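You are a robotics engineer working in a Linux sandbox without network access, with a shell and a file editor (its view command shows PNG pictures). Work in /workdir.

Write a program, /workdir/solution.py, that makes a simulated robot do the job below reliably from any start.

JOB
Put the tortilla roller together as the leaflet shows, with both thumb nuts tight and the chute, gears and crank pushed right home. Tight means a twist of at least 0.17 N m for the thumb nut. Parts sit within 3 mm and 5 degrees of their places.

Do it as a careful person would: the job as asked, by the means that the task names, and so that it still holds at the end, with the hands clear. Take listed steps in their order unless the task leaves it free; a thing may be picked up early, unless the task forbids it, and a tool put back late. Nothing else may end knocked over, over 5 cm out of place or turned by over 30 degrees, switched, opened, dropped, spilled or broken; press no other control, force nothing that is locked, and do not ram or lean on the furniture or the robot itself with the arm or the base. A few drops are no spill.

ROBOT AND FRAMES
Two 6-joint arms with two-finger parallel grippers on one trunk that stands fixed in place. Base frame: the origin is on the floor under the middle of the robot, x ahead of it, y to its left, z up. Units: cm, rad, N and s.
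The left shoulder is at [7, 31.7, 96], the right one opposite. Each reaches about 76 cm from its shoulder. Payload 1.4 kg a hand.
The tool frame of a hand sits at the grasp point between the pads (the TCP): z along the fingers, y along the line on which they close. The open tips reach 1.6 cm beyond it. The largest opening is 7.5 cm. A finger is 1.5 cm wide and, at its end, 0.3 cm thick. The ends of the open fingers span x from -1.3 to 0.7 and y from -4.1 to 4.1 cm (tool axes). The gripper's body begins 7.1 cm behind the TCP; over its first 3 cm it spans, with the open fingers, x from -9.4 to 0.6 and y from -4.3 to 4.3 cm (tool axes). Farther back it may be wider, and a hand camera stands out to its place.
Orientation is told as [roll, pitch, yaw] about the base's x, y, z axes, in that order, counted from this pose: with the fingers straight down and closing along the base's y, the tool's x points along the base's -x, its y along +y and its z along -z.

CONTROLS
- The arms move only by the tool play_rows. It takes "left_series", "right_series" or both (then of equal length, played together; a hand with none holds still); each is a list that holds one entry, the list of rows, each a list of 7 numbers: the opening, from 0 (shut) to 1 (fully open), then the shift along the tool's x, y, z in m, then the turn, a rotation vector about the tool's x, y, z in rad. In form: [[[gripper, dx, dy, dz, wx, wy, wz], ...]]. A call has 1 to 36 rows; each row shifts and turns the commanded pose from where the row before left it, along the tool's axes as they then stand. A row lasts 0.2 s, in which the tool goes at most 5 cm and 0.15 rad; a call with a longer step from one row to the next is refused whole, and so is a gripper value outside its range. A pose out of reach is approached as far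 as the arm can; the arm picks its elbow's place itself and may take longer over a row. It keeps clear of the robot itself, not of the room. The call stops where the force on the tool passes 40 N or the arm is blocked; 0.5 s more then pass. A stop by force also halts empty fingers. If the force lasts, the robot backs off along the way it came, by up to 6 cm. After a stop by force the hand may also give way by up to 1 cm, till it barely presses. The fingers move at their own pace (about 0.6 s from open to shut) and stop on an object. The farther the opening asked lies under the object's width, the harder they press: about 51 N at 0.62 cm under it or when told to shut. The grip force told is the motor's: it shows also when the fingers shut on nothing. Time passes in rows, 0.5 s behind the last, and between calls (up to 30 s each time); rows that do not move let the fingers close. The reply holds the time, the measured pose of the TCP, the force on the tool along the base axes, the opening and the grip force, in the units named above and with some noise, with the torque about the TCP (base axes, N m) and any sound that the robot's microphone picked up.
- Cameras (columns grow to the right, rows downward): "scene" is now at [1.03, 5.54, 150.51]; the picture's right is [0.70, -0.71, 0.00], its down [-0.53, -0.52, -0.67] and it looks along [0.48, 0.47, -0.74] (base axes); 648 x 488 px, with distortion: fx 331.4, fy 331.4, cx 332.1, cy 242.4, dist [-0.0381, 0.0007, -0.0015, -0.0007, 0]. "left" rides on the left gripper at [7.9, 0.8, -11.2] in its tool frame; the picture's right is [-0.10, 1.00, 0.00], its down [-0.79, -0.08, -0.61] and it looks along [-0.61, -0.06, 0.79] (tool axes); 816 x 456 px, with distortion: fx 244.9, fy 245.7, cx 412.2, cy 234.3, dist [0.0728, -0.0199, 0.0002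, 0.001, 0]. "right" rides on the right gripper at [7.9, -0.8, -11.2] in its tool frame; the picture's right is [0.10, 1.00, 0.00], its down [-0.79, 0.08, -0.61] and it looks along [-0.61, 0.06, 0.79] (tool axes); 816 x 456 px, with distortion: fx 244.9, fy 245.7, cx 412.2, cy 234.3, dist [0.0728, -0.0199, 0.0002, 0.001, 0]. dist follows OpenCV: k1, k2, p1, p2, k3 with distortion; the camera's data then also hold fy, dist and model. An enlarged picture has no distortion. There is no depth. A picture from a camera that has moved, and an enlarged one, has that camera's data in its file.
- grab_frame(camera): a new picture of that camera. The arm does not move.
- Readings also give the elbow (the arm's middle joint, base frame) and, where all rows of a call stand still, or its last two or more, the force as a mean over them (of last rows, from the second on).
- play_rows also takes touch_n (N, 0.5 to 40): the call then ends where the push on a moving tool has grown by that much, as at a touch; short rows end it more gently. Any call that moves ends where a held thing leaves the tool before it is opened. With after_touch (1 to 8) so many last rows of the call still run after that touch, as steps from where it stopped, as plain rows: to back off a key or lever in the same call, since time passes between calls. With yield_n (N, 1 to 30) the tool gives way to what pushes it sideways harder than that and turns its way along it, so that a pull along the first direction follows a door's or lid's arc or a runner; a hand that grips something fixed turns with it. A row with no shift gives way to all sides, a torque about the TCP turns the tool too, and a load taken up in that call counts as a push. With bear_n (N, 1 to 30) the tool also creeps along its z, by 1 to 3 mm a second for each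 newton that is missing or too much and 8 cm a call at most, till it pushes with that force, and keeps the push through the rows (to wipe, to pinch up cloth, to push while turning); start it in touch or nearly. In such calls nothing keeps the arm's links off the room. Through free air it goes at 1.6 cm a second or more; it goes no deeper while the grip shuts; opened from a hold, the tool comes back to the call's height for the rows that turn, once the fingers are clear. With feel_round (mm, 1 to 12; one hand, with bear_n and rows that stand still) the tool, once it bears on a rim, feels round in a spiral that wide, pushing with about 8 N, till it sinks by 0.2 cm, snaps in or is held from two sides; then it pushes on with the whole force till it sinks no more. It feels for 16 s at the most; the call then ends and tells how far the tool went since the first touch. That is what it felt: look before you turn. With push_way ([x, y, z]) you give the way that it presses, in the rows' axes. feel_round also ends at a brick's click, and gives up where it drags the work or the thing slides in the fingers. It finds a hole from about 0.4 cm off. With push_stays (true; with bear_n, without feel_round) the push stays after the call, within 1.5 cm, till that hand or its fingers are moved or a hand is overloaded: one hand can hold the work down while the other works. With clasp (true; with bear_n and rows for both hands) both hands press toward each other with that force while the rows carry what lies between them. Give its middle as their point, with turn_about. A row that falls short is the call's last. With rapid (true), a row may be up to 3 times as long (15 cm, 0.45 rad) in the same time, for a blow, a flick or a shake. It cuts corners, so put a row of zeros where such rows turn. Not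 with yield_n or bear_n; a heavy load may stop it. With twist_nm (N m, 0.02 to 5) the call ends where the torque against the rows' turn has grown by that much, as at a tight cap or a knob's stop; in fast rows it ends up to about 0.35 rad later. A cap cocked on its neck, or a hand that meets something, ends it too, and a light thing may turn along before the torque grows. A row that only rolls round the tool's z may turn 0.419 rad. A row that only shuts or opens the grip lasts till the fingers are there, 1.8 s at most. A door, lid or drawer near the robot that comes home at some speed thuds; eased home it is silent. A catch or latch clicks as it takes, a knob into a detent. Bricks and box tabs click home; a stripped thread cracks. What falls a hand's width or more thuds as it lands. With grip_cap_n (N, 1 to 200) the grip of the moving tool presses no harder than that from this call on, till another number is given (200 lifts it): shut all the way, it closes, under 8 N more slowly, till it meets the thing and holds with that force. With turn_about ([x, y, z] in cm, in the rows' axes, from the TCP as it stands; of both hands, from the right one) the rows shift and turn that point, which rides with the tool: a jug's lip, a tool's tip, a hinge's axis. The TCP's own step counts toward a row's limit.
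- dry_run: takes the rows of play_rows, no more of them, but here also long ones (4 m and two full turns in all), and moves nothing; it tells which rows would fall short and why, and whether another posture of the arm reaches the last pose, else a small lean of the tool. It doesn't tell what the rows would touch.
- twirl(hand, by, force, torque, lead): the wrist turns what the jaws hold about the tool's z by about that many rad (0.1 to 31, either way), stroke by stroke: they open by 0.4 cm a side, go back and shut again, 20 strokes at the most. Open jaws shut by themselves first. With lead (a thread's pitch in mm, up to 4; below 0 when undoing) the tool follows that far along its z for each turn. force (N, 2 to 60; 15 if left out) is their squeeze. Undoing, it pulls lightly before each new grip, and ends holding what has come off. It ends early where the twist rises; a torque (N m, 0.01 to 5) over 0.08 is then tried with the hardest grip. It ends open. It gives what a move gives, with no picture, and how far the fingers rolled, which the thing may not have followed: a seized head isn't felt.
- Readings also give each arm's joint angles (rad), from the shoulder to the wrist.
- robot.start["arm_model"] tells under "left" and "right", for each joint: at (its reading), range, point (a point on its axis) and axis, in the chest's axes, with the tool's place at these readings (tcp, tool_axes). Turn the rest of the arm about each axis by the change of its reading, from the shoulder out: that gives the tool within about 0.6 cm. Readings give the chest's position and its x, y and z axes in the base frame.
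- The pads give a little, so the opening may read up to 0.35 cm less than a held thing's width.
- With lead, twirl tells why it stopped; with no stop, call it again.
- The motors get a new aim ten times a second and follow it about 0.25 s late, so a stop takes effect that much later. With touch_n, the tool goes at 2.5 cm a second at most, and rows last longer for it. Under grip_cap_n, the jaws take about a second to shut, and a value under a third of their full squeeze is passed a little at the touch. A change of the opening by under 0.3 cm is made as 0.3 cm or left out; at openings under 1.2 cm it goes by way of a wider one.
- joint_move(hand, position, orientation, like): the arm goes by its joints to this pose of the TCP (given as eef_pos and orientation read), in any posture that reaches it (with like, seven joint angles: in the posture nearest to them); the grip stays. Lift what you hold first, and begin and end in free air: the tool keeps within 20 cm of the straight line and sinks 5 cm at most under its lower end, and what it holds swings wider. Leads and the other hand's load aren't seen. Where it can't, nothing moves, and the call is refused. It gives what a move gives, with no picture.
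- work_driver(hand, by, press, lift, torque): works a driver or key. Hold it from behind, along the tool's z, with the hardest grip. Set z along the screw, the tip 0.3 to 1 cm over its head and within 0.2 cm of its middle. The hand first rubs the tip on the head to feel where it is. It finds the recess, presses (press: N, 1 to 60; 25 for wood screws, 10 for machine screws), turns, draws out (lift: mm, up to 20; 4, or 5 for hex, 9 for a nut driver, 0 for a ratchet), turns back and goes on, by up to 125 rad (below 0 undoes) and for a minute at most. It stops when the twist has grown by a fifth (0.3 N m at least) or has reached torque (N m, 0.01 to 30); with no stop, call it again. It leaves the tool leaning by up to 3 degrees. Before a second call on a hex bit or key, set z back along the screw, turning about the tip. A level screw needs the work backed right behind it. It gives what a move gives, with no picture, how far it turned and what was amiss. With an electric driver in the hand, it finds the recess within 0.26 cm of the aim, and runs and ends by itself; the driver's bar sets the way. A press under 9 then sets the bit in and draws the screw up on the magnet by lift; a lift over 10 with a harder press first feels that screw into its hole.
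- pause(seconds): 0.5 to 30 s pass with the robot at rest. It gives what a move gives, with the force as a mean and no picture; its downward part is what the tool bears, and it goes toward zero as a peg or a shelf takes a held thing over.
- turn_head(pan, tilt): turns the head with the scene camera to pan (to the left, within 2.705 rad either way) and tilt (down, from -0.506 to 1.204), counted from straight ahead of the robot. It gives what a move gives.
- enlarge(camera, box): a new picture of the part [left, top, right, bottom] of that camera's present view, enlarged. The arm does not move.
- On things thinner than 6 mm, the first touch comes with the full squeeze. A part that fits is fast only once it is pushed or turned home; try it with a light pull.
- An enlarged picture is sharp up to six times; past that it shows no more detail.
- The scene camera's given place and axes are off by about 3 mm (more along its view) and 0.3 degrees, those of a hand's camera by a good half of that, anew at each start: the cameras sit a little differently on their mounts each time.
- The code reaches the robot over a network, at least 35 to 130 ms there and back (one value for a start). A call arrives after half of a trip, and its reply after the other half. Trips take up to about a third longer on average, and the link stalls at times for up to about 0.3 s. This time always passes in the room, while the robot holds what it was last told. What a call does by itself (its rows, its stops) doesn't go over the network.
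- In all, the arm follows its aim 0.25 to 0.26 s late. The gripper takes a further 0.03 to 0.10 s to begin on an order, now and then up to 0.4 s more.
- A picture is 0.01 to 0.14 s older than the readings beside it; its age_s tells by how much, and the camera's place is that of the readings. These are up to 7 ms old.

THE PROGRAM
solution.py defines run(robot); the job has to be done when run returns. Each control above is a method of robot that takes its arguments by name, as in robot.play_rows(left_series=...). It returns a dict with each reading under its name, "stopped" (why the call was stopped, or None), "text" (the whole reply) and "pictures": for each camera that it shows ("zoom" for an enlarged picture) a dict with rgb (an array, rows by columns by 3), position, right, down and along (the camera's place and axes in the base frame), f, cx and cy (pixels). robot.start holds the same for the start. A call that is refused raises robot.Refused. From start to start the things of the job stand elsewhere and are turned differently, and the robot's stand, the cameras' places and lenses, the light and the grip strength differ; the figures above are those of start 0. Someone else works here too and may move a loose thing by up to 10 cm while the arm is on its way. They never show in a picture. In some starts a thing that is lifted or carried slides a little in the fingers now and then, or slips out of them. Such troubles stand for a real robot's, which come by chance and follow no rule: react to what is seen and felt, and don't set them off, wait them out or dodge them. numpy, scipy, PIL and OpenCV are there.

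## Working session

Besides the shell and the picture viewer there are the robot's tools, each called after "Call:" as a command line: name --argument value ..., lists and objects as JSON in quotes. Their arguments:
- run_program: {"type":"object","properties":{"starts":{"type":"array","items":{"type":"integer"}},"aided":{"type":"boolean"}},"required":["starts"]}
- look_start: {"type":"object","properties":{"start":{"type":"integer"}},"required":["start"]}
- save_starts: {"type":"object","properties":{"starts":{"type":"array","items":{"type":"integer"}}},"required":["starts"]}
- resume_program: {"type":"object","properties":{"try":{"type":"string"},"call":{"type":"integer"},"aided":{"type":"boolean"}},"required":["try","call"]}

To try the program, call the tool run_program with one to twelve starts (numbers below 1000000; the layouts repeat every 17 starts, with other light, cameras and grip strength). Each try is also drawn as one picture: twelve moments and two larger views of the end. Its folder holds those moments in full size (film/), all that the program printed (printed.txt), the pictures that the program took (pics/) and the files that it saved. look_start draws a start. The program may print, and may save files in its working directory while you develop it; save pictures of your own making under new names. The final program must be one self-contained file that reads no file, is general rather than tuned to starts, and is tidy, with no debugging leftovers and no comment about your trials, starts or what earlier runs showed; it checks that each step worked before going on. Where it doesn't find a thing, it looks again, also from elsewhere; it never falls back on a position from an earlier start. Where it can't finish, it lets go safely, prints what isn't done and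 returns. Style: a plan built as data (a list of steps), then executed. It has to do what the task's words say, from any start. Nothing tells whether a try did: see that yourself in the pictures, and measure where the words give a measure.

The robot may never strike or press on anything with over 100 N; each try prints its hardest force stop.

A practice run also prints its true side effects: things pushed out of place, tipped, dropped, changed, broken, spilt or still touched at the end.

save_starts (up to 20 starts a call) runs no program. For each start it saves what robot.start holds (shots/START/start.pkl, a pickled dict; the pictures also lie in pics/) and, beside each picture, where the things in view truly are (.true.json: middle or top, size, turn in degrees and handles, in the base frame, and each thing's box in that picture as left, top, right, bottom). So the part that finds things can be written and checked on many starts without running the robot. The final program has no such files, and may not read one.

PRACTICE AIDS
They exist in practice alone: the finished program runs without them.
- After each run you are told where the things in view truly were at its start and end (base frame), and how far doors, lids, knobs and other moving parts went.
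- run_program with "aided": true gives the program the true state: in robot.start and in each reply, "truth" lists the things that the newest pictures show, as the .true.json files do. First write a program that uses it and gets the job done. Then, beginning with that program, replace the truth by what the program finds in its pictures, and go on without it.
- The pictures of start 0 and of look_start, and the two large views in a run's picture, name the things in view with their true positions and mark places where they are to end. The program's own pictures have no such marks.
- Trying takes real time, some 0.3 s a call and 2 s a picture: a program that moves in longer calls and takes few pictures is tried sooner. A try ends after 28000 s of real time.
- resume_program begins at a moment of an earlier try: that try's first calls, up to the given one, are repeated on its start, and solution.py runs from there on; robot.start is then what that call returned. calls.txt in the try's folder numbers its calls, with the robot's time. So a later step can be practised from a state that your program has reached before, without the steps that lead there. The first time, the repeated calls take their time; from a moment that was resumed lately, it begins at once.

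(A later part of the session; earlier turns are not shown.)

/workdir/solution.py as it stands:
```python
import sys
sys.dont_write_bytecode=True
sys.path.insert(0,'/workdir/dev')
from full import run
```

```bash
cd /workdir; wc -l src/*.py; cat dev/opt.json; cat mk.sh; cat dev/full.py
```

```text
    81 src/a_geometry.py
   173 src/b_shape.py
   209 src/c_models.py
   230 src/d_vision.py
   292 src/e_arm.py
   124 src/f_room.py
   219 src/g_plan.py
   320 src/i_hands.py
   226 src/j_find.py
   326 src/k_steps.py
   101 src/z_main.py
  2301 total
{"setbacks":1,"verb":1,"test":"x_pull.py"}
#!/bin/bash
# make a stub solution.py that runs dev/$1.py
cat > /workdir/solution.py <<F
import sys
sys.dont_write_bytecode=True
sys.path.insert(0,'/workdir/dev')
from $1 import run
F
"""the whole plan with logs and snapshots"""
from run import *
import json
OPT=json.load(open('/workdir/dev/opt.json'))
_print=print
def P(*a): _print(*a,flush=True)
def snapshot(room,tag):
    link=room.link; robot=link.robot; link.robot=None; room.calls=CALLS[0]
    pics=link.readings.pop('pictures',None)
    for o in (*room.arms,room.head):
        o.lens.slopes,o.lens.paints={}, {}
    View.__getstate__=_viewstate
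    pickle.dump(room,open(f"snap_{link.readings['time']:.1f}.pkl",'wb')); link.robot=robot; del View.__getstate__
    P(f"== {tag} (call {CALLS[0]}, t={link.readings['time']:.0f}, real {time.time()-T0:.0f})")
def _red(self): return (_kind,(self.name,))
def _kind(name): return next(k for k in vars(lib).values() if isinstance(k,Kind) and k.name==name)
Kind.__reduce__=_red
def _viewstate(self):
    d=dict(self.__dict__); d.update(smooth=None,tones=None,rgb=None,slopes={},paints={},blocked_by=[]); return d
def wrap_fn(owner,name,after=None,before=None):
    f=getattr(owner,name)
    def g(*a,**k):
        if before: before(*a,**k)
        r=f(*a,**k)
        if after: after(r,*a,**k)
        return r
    setattr(owner,name,g)
ROOM=[None]
def R(M): return rel(ROOM[0],M)
wrap_fn(lib,'attempt',before=lambda room,step,failed: snapshot(room,step.title+(' AFTER SETBACK' if failed else '')))
wrap_fn(lib,'gauge',after=lambda r,room,slot: P(f' gauge {slot.name} {r:.2f}'))
wrap_fn(lib,'read_square',after=lambda r,*a: P(f' square {wrap(r,np.pi/2)/DEG:.1f}'))
wrap_fn(lib,'end_match',after=lambda r,*a: P(f'   ends {r:.2f}'))
wrap_fn(lib,'look_for',after=lambda r,room,view,kinds,l: cv2.imwrite(f'map{CALLS[0]}.jpg',draw(view.unbounded(),room.sights(),most=500)) if kinds[0] is NUT else 0)
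wrap_fn(lib,'survey',after=lambda r,room: 0)
def _hold(h,pl,arms,near=None):
    if h is None: P(' hold NONE'); return
    T=inverse(pl.room.frame)@pl.part.pose@h.same@h.grip; P(f' hold {pl.kind.name} {h.arm.name} cost={h.cost:.1f} w={h.width:.1f} p={T[:3,3].round(1)} z={T[:3,2].round(2)} y={T[:3,1].round(2)}')
wrap_fn(Planner,'hold',after=_hold)
def _entry(e,pl,c,rest_first=False):
    if e is None: P(' entry NONE'); return
    T=inverse(pl.room.frame)@c.tool_for(e.poses[-1]); P(f' entry final={e.final} cost={e.cost:.1f} p={T[:3,3].round(1)} z={T[:3,2].round(2)} y={T[:3,1].round(2)}')
wrap_fn(Planner,'entry',after=_entry)
wrap_fn(Carry,'measure',after=lambda r,c: P(f'  at {R(c.pose)}',r))
wrap_fn(Carry,'lead',after=lambda r,c,*a: P(f'  led {R(c.pose)} f={c.arm.force}'))
wrap_fn(Carry,'let_go',before=lambda c: P(f'  let go {R(c.pose)}'))
wrap_fn(Arm,'grip',after=lambda r,a,o,**k: P(f'  grip {a.opening}') if o==0 else 0)
T0=time.time()
def run(robot):
    VERB[0]=OPT.get('verb',0)
    if robot.start['time']>0.5:
        k=os.path.basename(os.getcwd()).split('_')[1]
        f=min(sorted(glob.glob(f"/workdir/runs/*_{k}/snap_*.pkl"))[::-1],key=lambda f:abs(float(f.split('_')[-1][:-4])-robot.start['time']))
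        room=pickle.load(open(f,'rb')); P('time',robot.start['time'],f)
        room.link.robot=robot; room.link.readings.update(robot.start); CALLS[0]=room.calls; P('resumed from',f)
    else: room=Room(Link(robot))
    ROOM[0]=room
    for p in room.parts: p.__dict__.setdefault('poor_holds',[])
    if OPT.get('exec'): exec(OPT['exec'])
    if 'until' in OPT: del lib.PLAN[OPT['until']:]
    lib.MOST_SETBACKS=OPT.get('setbacks',4)
    out=sys.stdout; sys.stdout=open('log.txt','w')
    try:
        exec(open('/workdir/dev/'+OPT['test']).read(),dict(globals(),room=room)) if OPT.get('test') else lib.work(room,robot.Refused)
        snapshot(room,'end'); free_the_hands(room)
        photo(room,moved(room.frame,FRAME_BOX*1.5),'end')
    except Exception: traceback.print_exc(file=sys.stdout)
    P({k:round(v) for k,v in SPENT.items()},'cpu',round(time.process_time()))
    pickle.dump(TIMES,open('times.pkl','wb'))
    sys.stdout.close(); sys.stdout=out
    L=open('log.txt').read().split('\n')
    print(*[l[:200] for l in L if l.startswith(('Setback','Traceback')) or 'rror' in l],*[l for l in L if l.startswith('==')][-1:],f'undone {sum(not is_done(room,s) for s in lib.PLAN)}',sep='\n')
```

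```bash
cd /workdir; cat src/a_geometry.py src/b_shape.py src/c_models.py
```

```text
import collections
import copy
import itertools

import cv2
import numpy as np
from scipy.sparse.csgraph import dijkstra
from scipy.spatial.transform import Rotation

# ---------------------------------------------------------------- geometry (cm, rad)

DEG = np.pi / 180
X, Y, Z = np.eye(3)


def rigid(R=None, p=(0, 0, 0)):
    M = np.eye(4)
    if R is not None:
        M[:3, :3] = R
    M[:3, 3] = p
    return M


def shift(x=0.0, y=0.0, z=0.0):
    return rigid(None, (x, y, z))


def rotation(vector):
    return cv2.Rodrigues(np.array(vector, float))[0]


def turn(axis, angle, about=(0, 0, 0)):
    R = rotation(np.multiply(axis, angle))
    return rigid(R, about - R @ about)


def turn_of(M):
    return Rotation.from_matrix(M[:3, :3]).as_rotvec()


def inverse(M):
    return rigid(M[:3, :3].T, -M[:3, :3].T @ M[:3, 3])


def moved(M, points):
    return np.asarray(points, float) @ M[:3, :3].T + M[:3, 3]


def norm(v):
    return float(np.linalg.norm(v))


def unit(v):
    return np.asarray(v, float) / max(norm(v), 1e-12)


def wrap(angle, period=2 * np.pi):
    return (angle + period / 2) % period - period / 2


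def nudge(twist, pivot=(0, 0, 0)):
    """The motion that turns by twist[3:] about the pivot and shifts by twist[:3]."""
    R = rotation(twist[3:])
    return rigid(R, pivot - R @ pivot + twist[:3])


def gap(A, B):
    """The twist about A's origin that takes pose A to pose B."""
    return np.concatenate([B[:3, 3] - A[:3, 3], turn_of(B @ inverse(A))])


def between(A, B, share):
    return nudge(gap(A, B) * share, A[:3, 3]) @ A


def heading(M):
    return np.arctan2(M[1, 0], M[0, 0])


def corners(low, high):
    return np.array([[x, y, z] for x in (low[0], high[0]) for y in (low[1], high[1]) for z in (low[2], high[2])])


# ---------------------------------------------------------------- shapes

ALONG_X = rigid(np.array([Y, Z, X]).T)


def circle(radius, count=32, centre=(0, 0), start=0.0, sweep=None):
    angles = start + (np.arange(count) * 2 * np.pi / count if sweep is None else np.linspace(0, sweep, count))
    return np.stack([np.cos(angles), np.sin(angles)], 1) * np.reshape(radius, (-1, 1)) + centre


def rectangle(x0, x1, y0, y1):
    return np.array([[x0, y0], [x1, y0], [x1, y1], [x0, y1]], float)


def level(outline, z):
    return np.column_stack([outline, np.full(len(outline), z)])


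def loft(rings, bores=(), at=np.eye(4), crease=26, paint=None):
    """A solid through counter-clockwise rings, listed from below; each bore is a list of rings too.
    Bends of more than `crease` degrees show as edges."""
    points, faces, lids = [], [], ([], [])
    for k, stack in enumerate([rings, *bores]):
        loops = []
        for ring in stack:
            loops.append(list(range(len(points), len(points) + len(ring))))
            points += list(ring[::-1] if k else ring)
        for low, high in zip(loops, loops[1:]):
            faces += [[[low[i - 1], low[i], high[i], high[i - 1]]] for i in range(len(low))]
        lids[0].append(loops[0][::-1])
        lids[1].append(loops[-1])
    return moved(at, points), faces + list(lids), crease, paint


def prism(outline, low, high, holes=(), **more):
    return loft([level(outline, low), level(outline, high)], [[level(h, low), level(h, high)] for h in holes], **more)


def lathe(profile, count=32, centre=(0, 0), **more):
    return loft([level(circle(r, count, centre), z) for r, z in profile], **more)


def block(low, high, **more):
    return prism(rectangle(low[0], high[0], low[1], high[1]), low[2], high[2], **more)


class Shape:
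    """The faces and edges of a rigid thing, as a camera would see them."""

    def __init__(self, *solids, paint='any'):
        self.paints = tuple(dict.fromkeys(solid[3] or paint for solid in solids))
        sides, creases, painted, count, face = [], [], [], 0, 0
        for points, faces, crease, own_paint in solids:
            for loops in faces:
                sides += [(count + loop[i - 1], count + loop[i], face) for loop in loops for i in range(len(loop))]
                creases.append(crease)
                painted.append(self.paints.index(own_paint or paint))
                face += 1
            count += len(points)
        self.points = np.vstack([solid[0] for solid in solids])
        self.low, self.high = self.points.min(0), self.points.max(0)
        self.sides = np.array(sides)
        self.first = np.searchsorted(self.sides[:, 2], np.arange(face))
        normals = np.add.reduceat(np.cross(self.points[self.sides[:, 0]], self.points[self.sides[:, 1]]), self.first)
        self.normals = normals / np.maximum(np.linalg.norm(normals, axis=1, keepdims=True), 1e-12)
        owner = {(a, b): f for a, b, f in sides}
        self.edges = np.array([(a, b, f, owner[b, a]) for a, b, f in sides if a < b])
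        bend = (self.normals[self.edges[:, 2]] * self.normals[self.edges[:, 3]]).sum(1)
        self.sharp = bend < np.cos(np.array(creases)[self.edges[:, 2]] * DEG)
        self.painted = np.array(painted)[self.edges[:, 2]]

    def seen_from(self, M):
        """Corners, face normals and face offsets in the camera's axes; an offset under 0 faces the camera."""
        points, normals = moved(M, self.points), self.normals @ M[:3, :3].T
        return points, normals, (normals * points[self.sides[self.first, 0]]).sum(1)

    def hides(self, M, spots):
        """Which of these spots (camera axes) lie behind the shape."""
        points, normals, offsets = self.seen_from(M)
        hidden = np.zeros(len(spots), bool)
        front = (offsets < -1e-6) & (np.minimum.reduceat(points[self.sides[:, 0], 2], self.first) > 0.3)
        if not front.any():
            return hidden
        flat = (points[:, :2] / np.maximum(points[:, 2:], 0.3)).astype(np.float32)
        rays = spots / spots[:, 2:]
        sides = self.sides[front[self.sides[:, 2]]]
        a, b = flat[sides[:, 0]], flat[sides[:, 1]]
        near = np.flatnonzero(((rays[:, :2] > a.min(0)) & (rays[:, :2] < a.max(0))).all(1))
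        u, v = rays[near, :1].astype(np.float32), rays[near, 1:2].astype(np.float32)
        rise = b[:, 1] - a[:, 1]
        slope = (b[:, 0] - a[:, 0]) / np.where(rise == 0, 1, rise)
        crossed = ((a[:, 1] > v) != (b[:, 1] > v)) & (u < a[:, 0] + (v - a[:, 1]) * slope)
        inside = np.logical_xor.reduceat(crossed, np.searchsorted(sides[:, 2], np.flatnonzero(front)), axis=1)
        depth = offsets[front] / np.minimum(rays[near] @ normals[front].T, -1e-9)
        hidden[near] = (inside & (depth < spots[near, 2:] - 0.04)).any(1)
        return hidden

    def edge_spots(self, M, view, most):
        """Evenly spread spots on the edges in view: the edge and the share along it, for each."""
        points, _, offsets = self.seen_from(M)
        one, other = offsets[self.edges[:, 2]] < 0, offsets[self.edges[:, 3]] < 0
        ahead = (points[self.edges[:, :2], 2] > 1).all(1)
        chosen = np.flatnonzero(((one != other) | (one & self.sharp)) & ahead)
        if not len(chosen):
            return chosen, np.zeros(0)
        a, b = points[self.edges[chosen, 0]], points[self.edges[chosen, 1]]
        lengths = np.minimum(np.linalg.norm(view.pixels(b) - view.pixels(a), axis=1), 2500) + 1e-9
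        ends = np.cumsum(lengths)
        marks = np.arange(1, ends[-1], 2.5)
        which = np.searchsorted(ends, marks)
        share = 1 - (ends[which] - marks) / lengths[which]
        keep = np.flatnonzero(view.shows(view.pixels(a[which] + (b - a)[which] * share[:, None]), 4))
        if len(keep) > most:
            keep = keep[np.linspace(0, len(keep) - 1, most).astype(int)]
        return chosen[which[keep]], share[keep]

    def on_edges(self, edges, share):
        a, b = self.points[self.edges[edges, 0]], self.points[self.edges[edges, 1]]
        return a + (b - a) * share[:, None], b - a


# ---------------------------------------------------------------- solids to keep clear of

def box(low, high, at=np.eye(4)):
    low, high = np.array(low, float), np.array(high, float)
    return at @ shift(*(low + high) / 2), (high - low) / 2, False


def rod(radius, low, high, centre=(0, 0), at=np.eye(4)):
    return at @ shift(*centre, (low + high) / 2), np.array([radius, radius, (high - low) / 2]), True


def placed(solids, pose):
    return [(pose @ M, half, is_round) for M, half, is_round in solids]


def skin(solids, step=1.2):
    """Points all over the surface of the solids."""
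    points = []
    for M, half, is_round in solids:
        marks = [np.linspace(-h, h, int(2 * h / step) + 2) for h in half]
        if is_round:
            ring = circle(half[0], 4 * int(half[0] / step + 2))
            own = np.vstack([level(ring, z) for z in marks[2]])
        else:
            own = np.stack(np.meshgrid(*marks), -1).reshape(-1, 3)
            own = own[(np.abs(own) > half - 1e-6).any(1)]
        points.append(moved(M, own))
    return np.vstack(points)


class Obstacles:
    def __init__(self, solids):
        poses = np.array([solid[0] for solid in solids])
        self.axes, self.centres = poses[:, :3, :3], poses[:, :3, 3]
        self.halves = np.array([solid[1] for solid in solids])
        self.round = np.array([solid[2] for solid in solids])
        self.spans = np.einsum('mij,mj->mi', np.abs(self.axes), self.halves)

    def distance(self, points, far):
        """How far each point lies from the nearest solid (below 0: inside), up to `far`."""
        flat = np.ascontiguousarray(points.reshape(-1, 3).T)
        least = np.full(flat.shape[1], far)
        low, high = flat.min(1) - far, flat.max(1) + far
        for k in np.flatnonzero(((self.centres + self.spans > low) & (self.centres - self.spans < high)).all(1)):
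            own = np.abs(self.axes[k].T @ flat - (self.centres[k] @ self.axes[k])[:, None])
            if self.round[k]:
                own[0], own[1] = np.hypot(own[0], own[1]), 0
            own -= self.halves[k][:, None]
            least = np.minimum(least, np.sqrt((np.maximum(own, 0) ** 2).sum(0)) + np.minimum(own.max(0), 0))
        return least.reshape(points.shape[:-1])


# ---------------------------------------------------------------- the machine and its parts
# The machine's axes: origin on the table between the studs, x to the crank's side, y to the back, z up.

TABLE, BOARD_TOP = 74.0, 0.8
BASE_TOP, AXLE_HEIGHT, WALL_TOP, STUD_TOP = 1.2, 9.5, 11.2, 13.4
WALL_X, STUD_X, AXLE_Y, ROD_Y, ROD_Z = 7.7, 7.8, 2.1, 5.42, 10.0
LEFT_END, RIGHT_END = 10.6, 11.0
TOOTH, RIDGE, FINGER_END = 2 * np.pi / 28, 2 * np.pi / 18, 1.55


def mirrored(half):
    half = np.array(half, float)
    return np.vstack([half, half[::-1] * [-1, 1]])


def spins(axis, count):
    return [turn(axis, 2 * np.pi * k / count) for k in range(count)]


def frame_shape():
    wall = mirrored([(7.2, BASE_TOP), (6.41, 10.8), (6.0, WALL_TOP), (AXLE_Y + 0.79, WALL_TOP), (AXLE_Y + 0.645, 10.82),
                     *circle(0.645, 9, (AXLE_Y, 9.51), 0, -np.pi), (AXLE_Y - 0.645, 10.82), (AXLE_Y - 0.79, WALL_TOP)])
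    window = np.vstack([circle(1.61, 9, (k * 2.17, 4.58), -k * np.pi / 2, np.pi) for k in (1, -1)])
    bends = [(8.21, 9.22), (-8.21, 9.22), (-8.21, -9.22), (8.21, -9.22)]
    rings = [level(np.vstack([circle(radius, 4, centre, k * np.pi / 2, np.pi / 2) for k, centre in enumerate(bends)]), z)
             for radius, z in ((0.19, 0.06), (0.27, 0.25), (0.27, 0.93), (0.19, 1.12), (0.02, BASE_TOP))]
    solids = [loft(rings, crease=180), block((-6.9, 6.2, BASE_TOP), (6.9, 6.78, 2.35))]
    for k in (-1, 1):
        solids += [prism(wall, k * WALL_X - 0.8, k * WALL_X + 0.8, [window], at=ALONG_X),
                   lathe([(0.39, -6.9), (0.39, 6.9)], 16, (k * ROD_Y, ROD_Z), at=ALONG_X, paint='any'),
                   lathe([(0.27, WALL_TOP), (0.27, 13.25), (0.17, STUD_TOP)], 16, (k * STUD_X, 0), crease=180, paint='any')]
        solids += [lathe([(0.54, BASE_TOP), (0.38, 1.4)], 16, (k * 6.0, y), crease=180) for y in (-8.4, 8.4)]
    return Shape(*solids, paint='green')


def frame_solids():
    solids = [box((-8.5, -9.5, 0), (8.5, 9.5, BASE_TOP)), box((-6.9, 6.2, 0), (6.9, 6.8, 2.4))]
    for k in (-1, 1):
        x = k * WALL_X
        solids += [box((x - 0.8, -7.19, 0), (x + 0.8, 7.19, 5)), box((x - 0.8, -6.9, 5), (x + 0.8, 6.9, 8.9)),
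                   box((x - 0.8, -6.55, 8.9), (x + 0.8, 6.55, WALL_TOP)),
                   rod(0.4, -6.9, 6.9, (k * ROD_Y, ROD_Z), ALONG_X), rod(0.3, WALL_TOP, STUD_TOP, (k * STUD_X, 0))]
    return solids


def grips(point, closing, approach, width, depths, tilts=range(-70, 71, 10), cost=0.0):
    """Ways to pinch a point: (the tool's pose, the width held, how poor a hold it is)."""
    found = []
    for depth in depths:
        for tilt in tilts:
            z = rotation(np.multiply(closing, tilt * DEG)) @ approach
            for y in (np.array(closing, float), np.negative(closing)):
                pose = rigid(np.array([np.cross(y, z), y, z]).T, point) @ shift(0.35 * depth - 0.06, 0, depth - FINGER_END)
                found.append((pose, width, cost + 0.5 * (max(depths) - depth)))
    return found


def all_round(ways, turns):
    return [(M @ pose, width, cost) for M in turns for pose, width, cost in ways]


class Kind:
    """A kind of part: its looks, its bulk, how it can be held and can lie, and which turns leave it the same."""

    def __init__(self, name, colour, shape, solids, ways, rests, alike=(np.eye(4),), axle=None):
        self.name, self.colour, self.shape, self.solids, self.alike, self.axle = name, colour, shape, solids, np.array(alike), axle
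        self.skin = skin(solids)
        self.core = np.array([moved(M, share * half * (np.arange(3) == half.argmax())) for M, half, _ in solids for share in (-0.6, 0, 0.6)])
        self.middle, self.size = (shape.low + shape.high) / 2, (shape.high - shape.low).max()
        self.grips, self.widths, self.costs = (np.array([way[k] for way in ways]) for k in range(3))
        self.rests = [shift(z=-moved(M, self.skin)[:, 2].min()) @ M @ shift(*-self.middle * [1, 1, 0]) for M in rests]


FULL_TURN = range(0, 360, 10)
UPRIGHT = np.eye(4)


def chute():
    wall = np.array([(-7.25, 0), (7.25, 0), (7.25, 5.8), (5.25, 5.8), (-7.25, 1.8)])
    slide = np.array([(-7.25, 0), (7.25, 5.0), (7.25, 5.3), (-7.25, 0.3)])
    shape = Shape(prism(wall, 6.4, 6.7, at=ALONG_X), prism(wall, -6.7, -6.4, at=ALONG_X),
                  prism(slide, -6.4, 6.4, at=ALONG_X, paint='any'), paint='green')
    slope = shift(0, -7.25, 0) @ turn(X, np.arctan2(5, 14.5))
    solids, ways = [box((-6.4, 0.1, 0), (6.4, 15.3, 0.28), slope)], []
    for x in (-6.55, 6.55):
        solids += [box((x - 0.15, 0.55, 0), (x + 0.15, 13.7, 1.6), slope), box((x - 0.15, -7.25, 0), (x + 0.15, 0, 1.8)),
                   box((x - 0.15, -1, 0), (x + 0.15, 7.25, 3.8)), box((x - 0.15, 5.25, 3.8), (x + 0.15, 7.25, 5.8))]
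        for y in (-4, -2.5, -1):
            ways += grips((x, y, 3.55 + 0.33 * y), X, -Z, 0.3, (0.55, 0.3), cost=-0.1 * y)
    return Kind('chute', 'any', shape, solids, ways, [UPRIGHT])


def square_end(end):
    """The chamfered square at the left end of a roller."""
    rings = [level(rectangle(-half, half, -half, half), x) for half, x in ((0.295, -end), (0.425, 0.14 - end), (0.425, -8.6))]
    return [loft(rings, at=ALONG_X), lathe([(0.6, -8.6), (0.6, -6.7)], 24, at=ALONG_X)]


def roller(name, right_end, square_right):
    solids = [lathe([(1.87, -6.7), (2.0, -6.57), (2.0, 6.57), (1.87, 6.7)], 48, at=ALONG_X), *square_end(LEFT_END)]
    if square_right:
        solids += [(moved(turn(Z, np.pi), solid[0]), *solid[1:]) for solid in square_end(right_end)]
    else:
        solids.append(lathe([(0.6, 6.7), (0.6, right_end)], 24, at=ALONG_X))
    bulk = [rod(2.0, -6.7, 6.7, at=ALONG_X), rod(0.55, -LEFT_END, right_end, at=ALONG_X)]
    ways = grips((0, 0, 0), Y, -Z, 4.0, (1.0, 0.6), range(-50, 51, 10))
    ways += [way for x in (-7.9, 7.9) for way in grips((x, 0, 0), Y, -Z, 1.2, (0.9,), range(-40, 41, 10), 10)]
    return Kind(name, 'pale', Shape(*solids), bulk, ways, [UPRIGHT], spins(X, 36), X)


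def bar():
    pegs = [((-0.8, y - 0.6, 0), (0.8, y + 0.6, 1)) for y in (-AXLE_Y, AXLE_Y)]
    shape = Shape(prism(rectangle(-0.9, 0.9, -4, 4), 1, 2, [circle(0.34, 20)]),
                  *[block(*peg, paint='brass') for peg in pegs], paint='green')
    solids = [box((-0.9, -4, 1), (0.9, 4, 2))] + [box(*peg) for peg in pegs]
    ways = grips((0, 0, 1.55), X, -Z, 1.8, (0.5, 0.3), FULL_TURN) + grips((0, 1.5, 1.55), X, -Z, 1.8, (0.5, 0.3, 0.1), FULL_TURN, 0.2)
    ways += grips((0, 3, 1.55), X, -Z, 1.8, (0.5,), FULL_TURN, 2)
    return Kind('bar', 'green', shape, solids, ways, [UPRIGHT, turn(Y, np.pi / 2), turn(Y, np.pi)], spins(Z, 2))


def nut():
    knurl = prism(circle(np.tile([1.2, 1.153], 18), 36), 0.5, 1.6, [circle(0.315, 16)], crease=60)
    shape = Shape(knurl, lathe([(0.81, 0), (0.81, 0.5)], paint='brass'))
    ways = grips((0, 0, 1.05), Y, -Z, 2.3, (0.6, 0.4), range(-175, 180, 5))
    return Kind('nut', 'any', shape, [rod(1.15, 0, 1.6)], ways, [UPRIGHT, turn(X, np.pi), turn(X, np.pi / 2)], spins(Z, 18), Z)


def gear():
    angles = (np.arange(28)[:, None] + 0.14 + np.array([-0.37, -0.14, 0.14, 0.37])).ravel() * TOOTH
    teeth = np.stack([np.cos(angles), np.sin(angles)], 1) * np.tile([1.95, 2.24, 2.24, 1.95], 28)[:, None]
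    shape = Shape(prism(teeth, -0.8, 0.8, [rectangle(-0.475, 0.475, -0.475, 0.475)], at=ALONG_X), paint='brass')
    ways = grips((0, 0, 1.3), X, -Z, 1.6, (0.7, 0.45), (0,)) + grips((0, 0, 0), Y, -Z, 4.0, (0.6,), range(0, 91, 10), 0.6)
    ways += grips((0.45, 0, 0), Y, -Z, 4.0, (0.6, 0.3), range(-30, 91, 10), 0.8)
    alike = [M @ flip for M in spins(X, 4) for flip in spins(Z, 2)]
    return Kind('gear', 'gold', shape, [rod(2.0, -0.8, 0.8, at=ALONG_X)], all_round(ways, spins(X, 48)[:12]),
                [UPRIGHT, turn(Y, np.pi / 2)], alike, X)


def crank():
    end = (0, -6.6)
    shape = Shape(prism(circle(1.09), 0, 2.2, [rectangle(-0.455, 0.455, -0.455, 0.455)], at=ALONG_X),
                  block((0.2, -0.69, -5.75), (1.2, 0.69, -0.85)), lathe([(1.07, 0.2), (1.07, 1.2)], 32, end, at=ALONG_X),
                  lathe([(0.9, 1.2), (1.09, 1.8), (1.09, 6.0), (0.78, 6.6)], 32, end, at=ALONG_X, paint='brass'), paint='green')
    solids = [rod(1.1, 0, 2.2, at=ALONG_X), box((0.2, -0.7, -6.6), (1.2, 0.7, 0)), rod(1.1, 0.2, 6.6, end, ALONG_X)]
    ways = grips((0.7, 0, -2.4), X, Y, 1.0, (0.8,), FULL_TURN) + grips((0.7, 0, -3.4), X, Y, 1.0, (0.8,), FULL_TURN, 0.2)
    return Kind('crank', 'green', shape, solids, ways, [turn(X, np.pi / 2), turn(X, -np.pi / 2)])


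def hopper():
    plate = mirrored([(4.3, 2.5), (4.3, 0), (4.92, 0), (4.92, 1.2), (5.88, 1.2), (5.88, 0), (6.4, 0), (6.4, 3), (3.04, 3), (5.35, 7.8)])
    wall = np.array([(2.48, 2.5), (2.8, 2.5), (5.35, 7.8), (5.03, 7.8)])
    lean = shift(0, 2.64, 2.5) @ turn(X, -np.arctan2(2.55, 5.3))
    shape = Shape(*[solid for M in spins(Z, 2) for solid in (prism(plate, 6.1, 6.4, at=M @ ALONG_X), prism(wall, -6.1, 6.1, at=M @ ALONG_X))])
    half = [box((-6.4, -0.15, 0), (6.4, 0.15, 5.9), lean), box((6.1, -4, 2.5), (6.4, 4, 5.5)), box((6.1, -5, 5.5), (6.4, 5, 7.8)),
            box((6.1, -6.4, 0), (6.4, -4.3, 3)), box((6.1, 4.3, 0), (6.4, 6.4, 3))]
    ways = all_round(grips((0, 0, 4.9), Y, -Z, 0.3, (1.0,), range(-60, 61, 10)), [lean])
    ways += [way for y in (-2, 0, 2) for way in grips((6.25, y, 6.8), X, -Z, 0.3, (1.0,), cost=0.3 + 0.2 * abs(y))]
    return Kind('hopper', 'pale', shape, [solid for M in spins(Z, 2) for solid in placed(half, M)], ways, [UPRIGHT], spins(Z, 2))


def board():
    blocks = [((-11.5, -10.2, 0), (11.5, 10.2, BOARD_TOP))]
    blocks += [((-6.5, k * y - 0.25, BOARD_TOP), (6.5, k * y + 0.25, 1.4)) for y in (1.9, 5.27, 9.07) for k in (-1, 1)]
    shape = Shape(*[block(*one) for one in blocks], paint='brass')
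    return Kind('board', 'brass', shape, [box(*one) for one in blocks], [], [UPRIGHT], spins(Z, 2))


def leaflet():
    sheet, lean = ((-20.4, 0, 0.1), (20.4, 0.3, 31)), turn(X, -20 * DEG)
    return Kind('leaflet', 'any', Shape(block(*sheet, at=lean)), [box((-21, -0.3, 0), (21, 1, 32), lean), box((-21, 0, 0), (21, 14, 3))], [], [UPRIGHT])


GEAR_BLANK = Shape(lathe([(2.17, -0.8), (2.17, 0.8)], at=ALONG_X))
STUB = Shape(lathe([(0.6, -8.6), (0.6, -8.5)], 24, at=ALONG_X), square_end(LEFT_END)[0])
BOARD, LEAFLET = board(), leaflet()
FRAME, FRAME_SOLIDS = frame_shape(), frame_solids()
CHUTE, BAR, NUT, GEAR, CRANK, HOPPER = chute(), bar(), nut(), gear(), crank(), hopper()
PLAIN, FORMING = roller('plain roller', 10.0, False), roller('forming roller', RIGHT_END, True)


# ---------------------------------------------------------------- the hand, in the tool's axes

FINGER = np.array([(-6.5, -7.6, 0.45, 2.5), (-5.0, -6.3, 0.39, 2.1), (-1.1, -3.05, 0.11, 0.67), (FINGER_END, -0.5, 0.0, 0.27)])
FINGER_EDGE = 0.6


def hand_shape(opening, with_body=True):
    """FINGER's rows give, from base to tip: z, the x of the sloping edge, the set-back of the pad and the thickness."""
    fingers = [loft([level(rectangle(x, FINGER_EDGE, *sorted(k * (opening / 2 + back + np.array([0, thick])))), z)
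                     for z, x, back, thick in FINGER[0 if with_body else 1:]]) for k in (-1, 1)]
    return Shape(*fingers, *[block((-9.4, -6.5, -9.5), (0.7, 6.5, -6.5))] * with_body)


def hand_balls():
    """Balls that fill the shut hand: x, y, z, radius, and the way each goes as the hand opens."""
    balls = []
    for z in (1.42, 0.95, 0.35, -0.35, -1.1, -2.0, -3.0, -4.2, -5.5, -6.7):
        x, back, thick = (np.interp(z, FINGER[:, 0], FINGER[:, k]) for k in (1, 2, 3))
        radius = thick / 2
        across = np.linspace(x + radius, FINGER_EDGE - radius, int((FINGER_EDGE - x) / (0.45 + 1.2 * radius)) + 1)
        balls += [(u, k * (back + radius), z, radius, k) for u in across for k in (-1, 1)]
    balls += [(x, y, -8.3, 1.6, 0) for x in (-8.2, -5.7, -3.1, -0.6) for y in (-3.2, -1.1, 1.1, 3.2)]
    balls += [(-4.44, 0, -12, 3.5, 0), (-4.44, 0, -15, 3.5, 0), (-8.2, 0, -10.5, 2.3, 0), (8.5, 0, -12.2, 2.8, 0)]
    return np.array(balls + [(x, 0, -12.6, 1.6, 0) for x in (0, 2, 4, 6)])


HAND = hand_balls()
```

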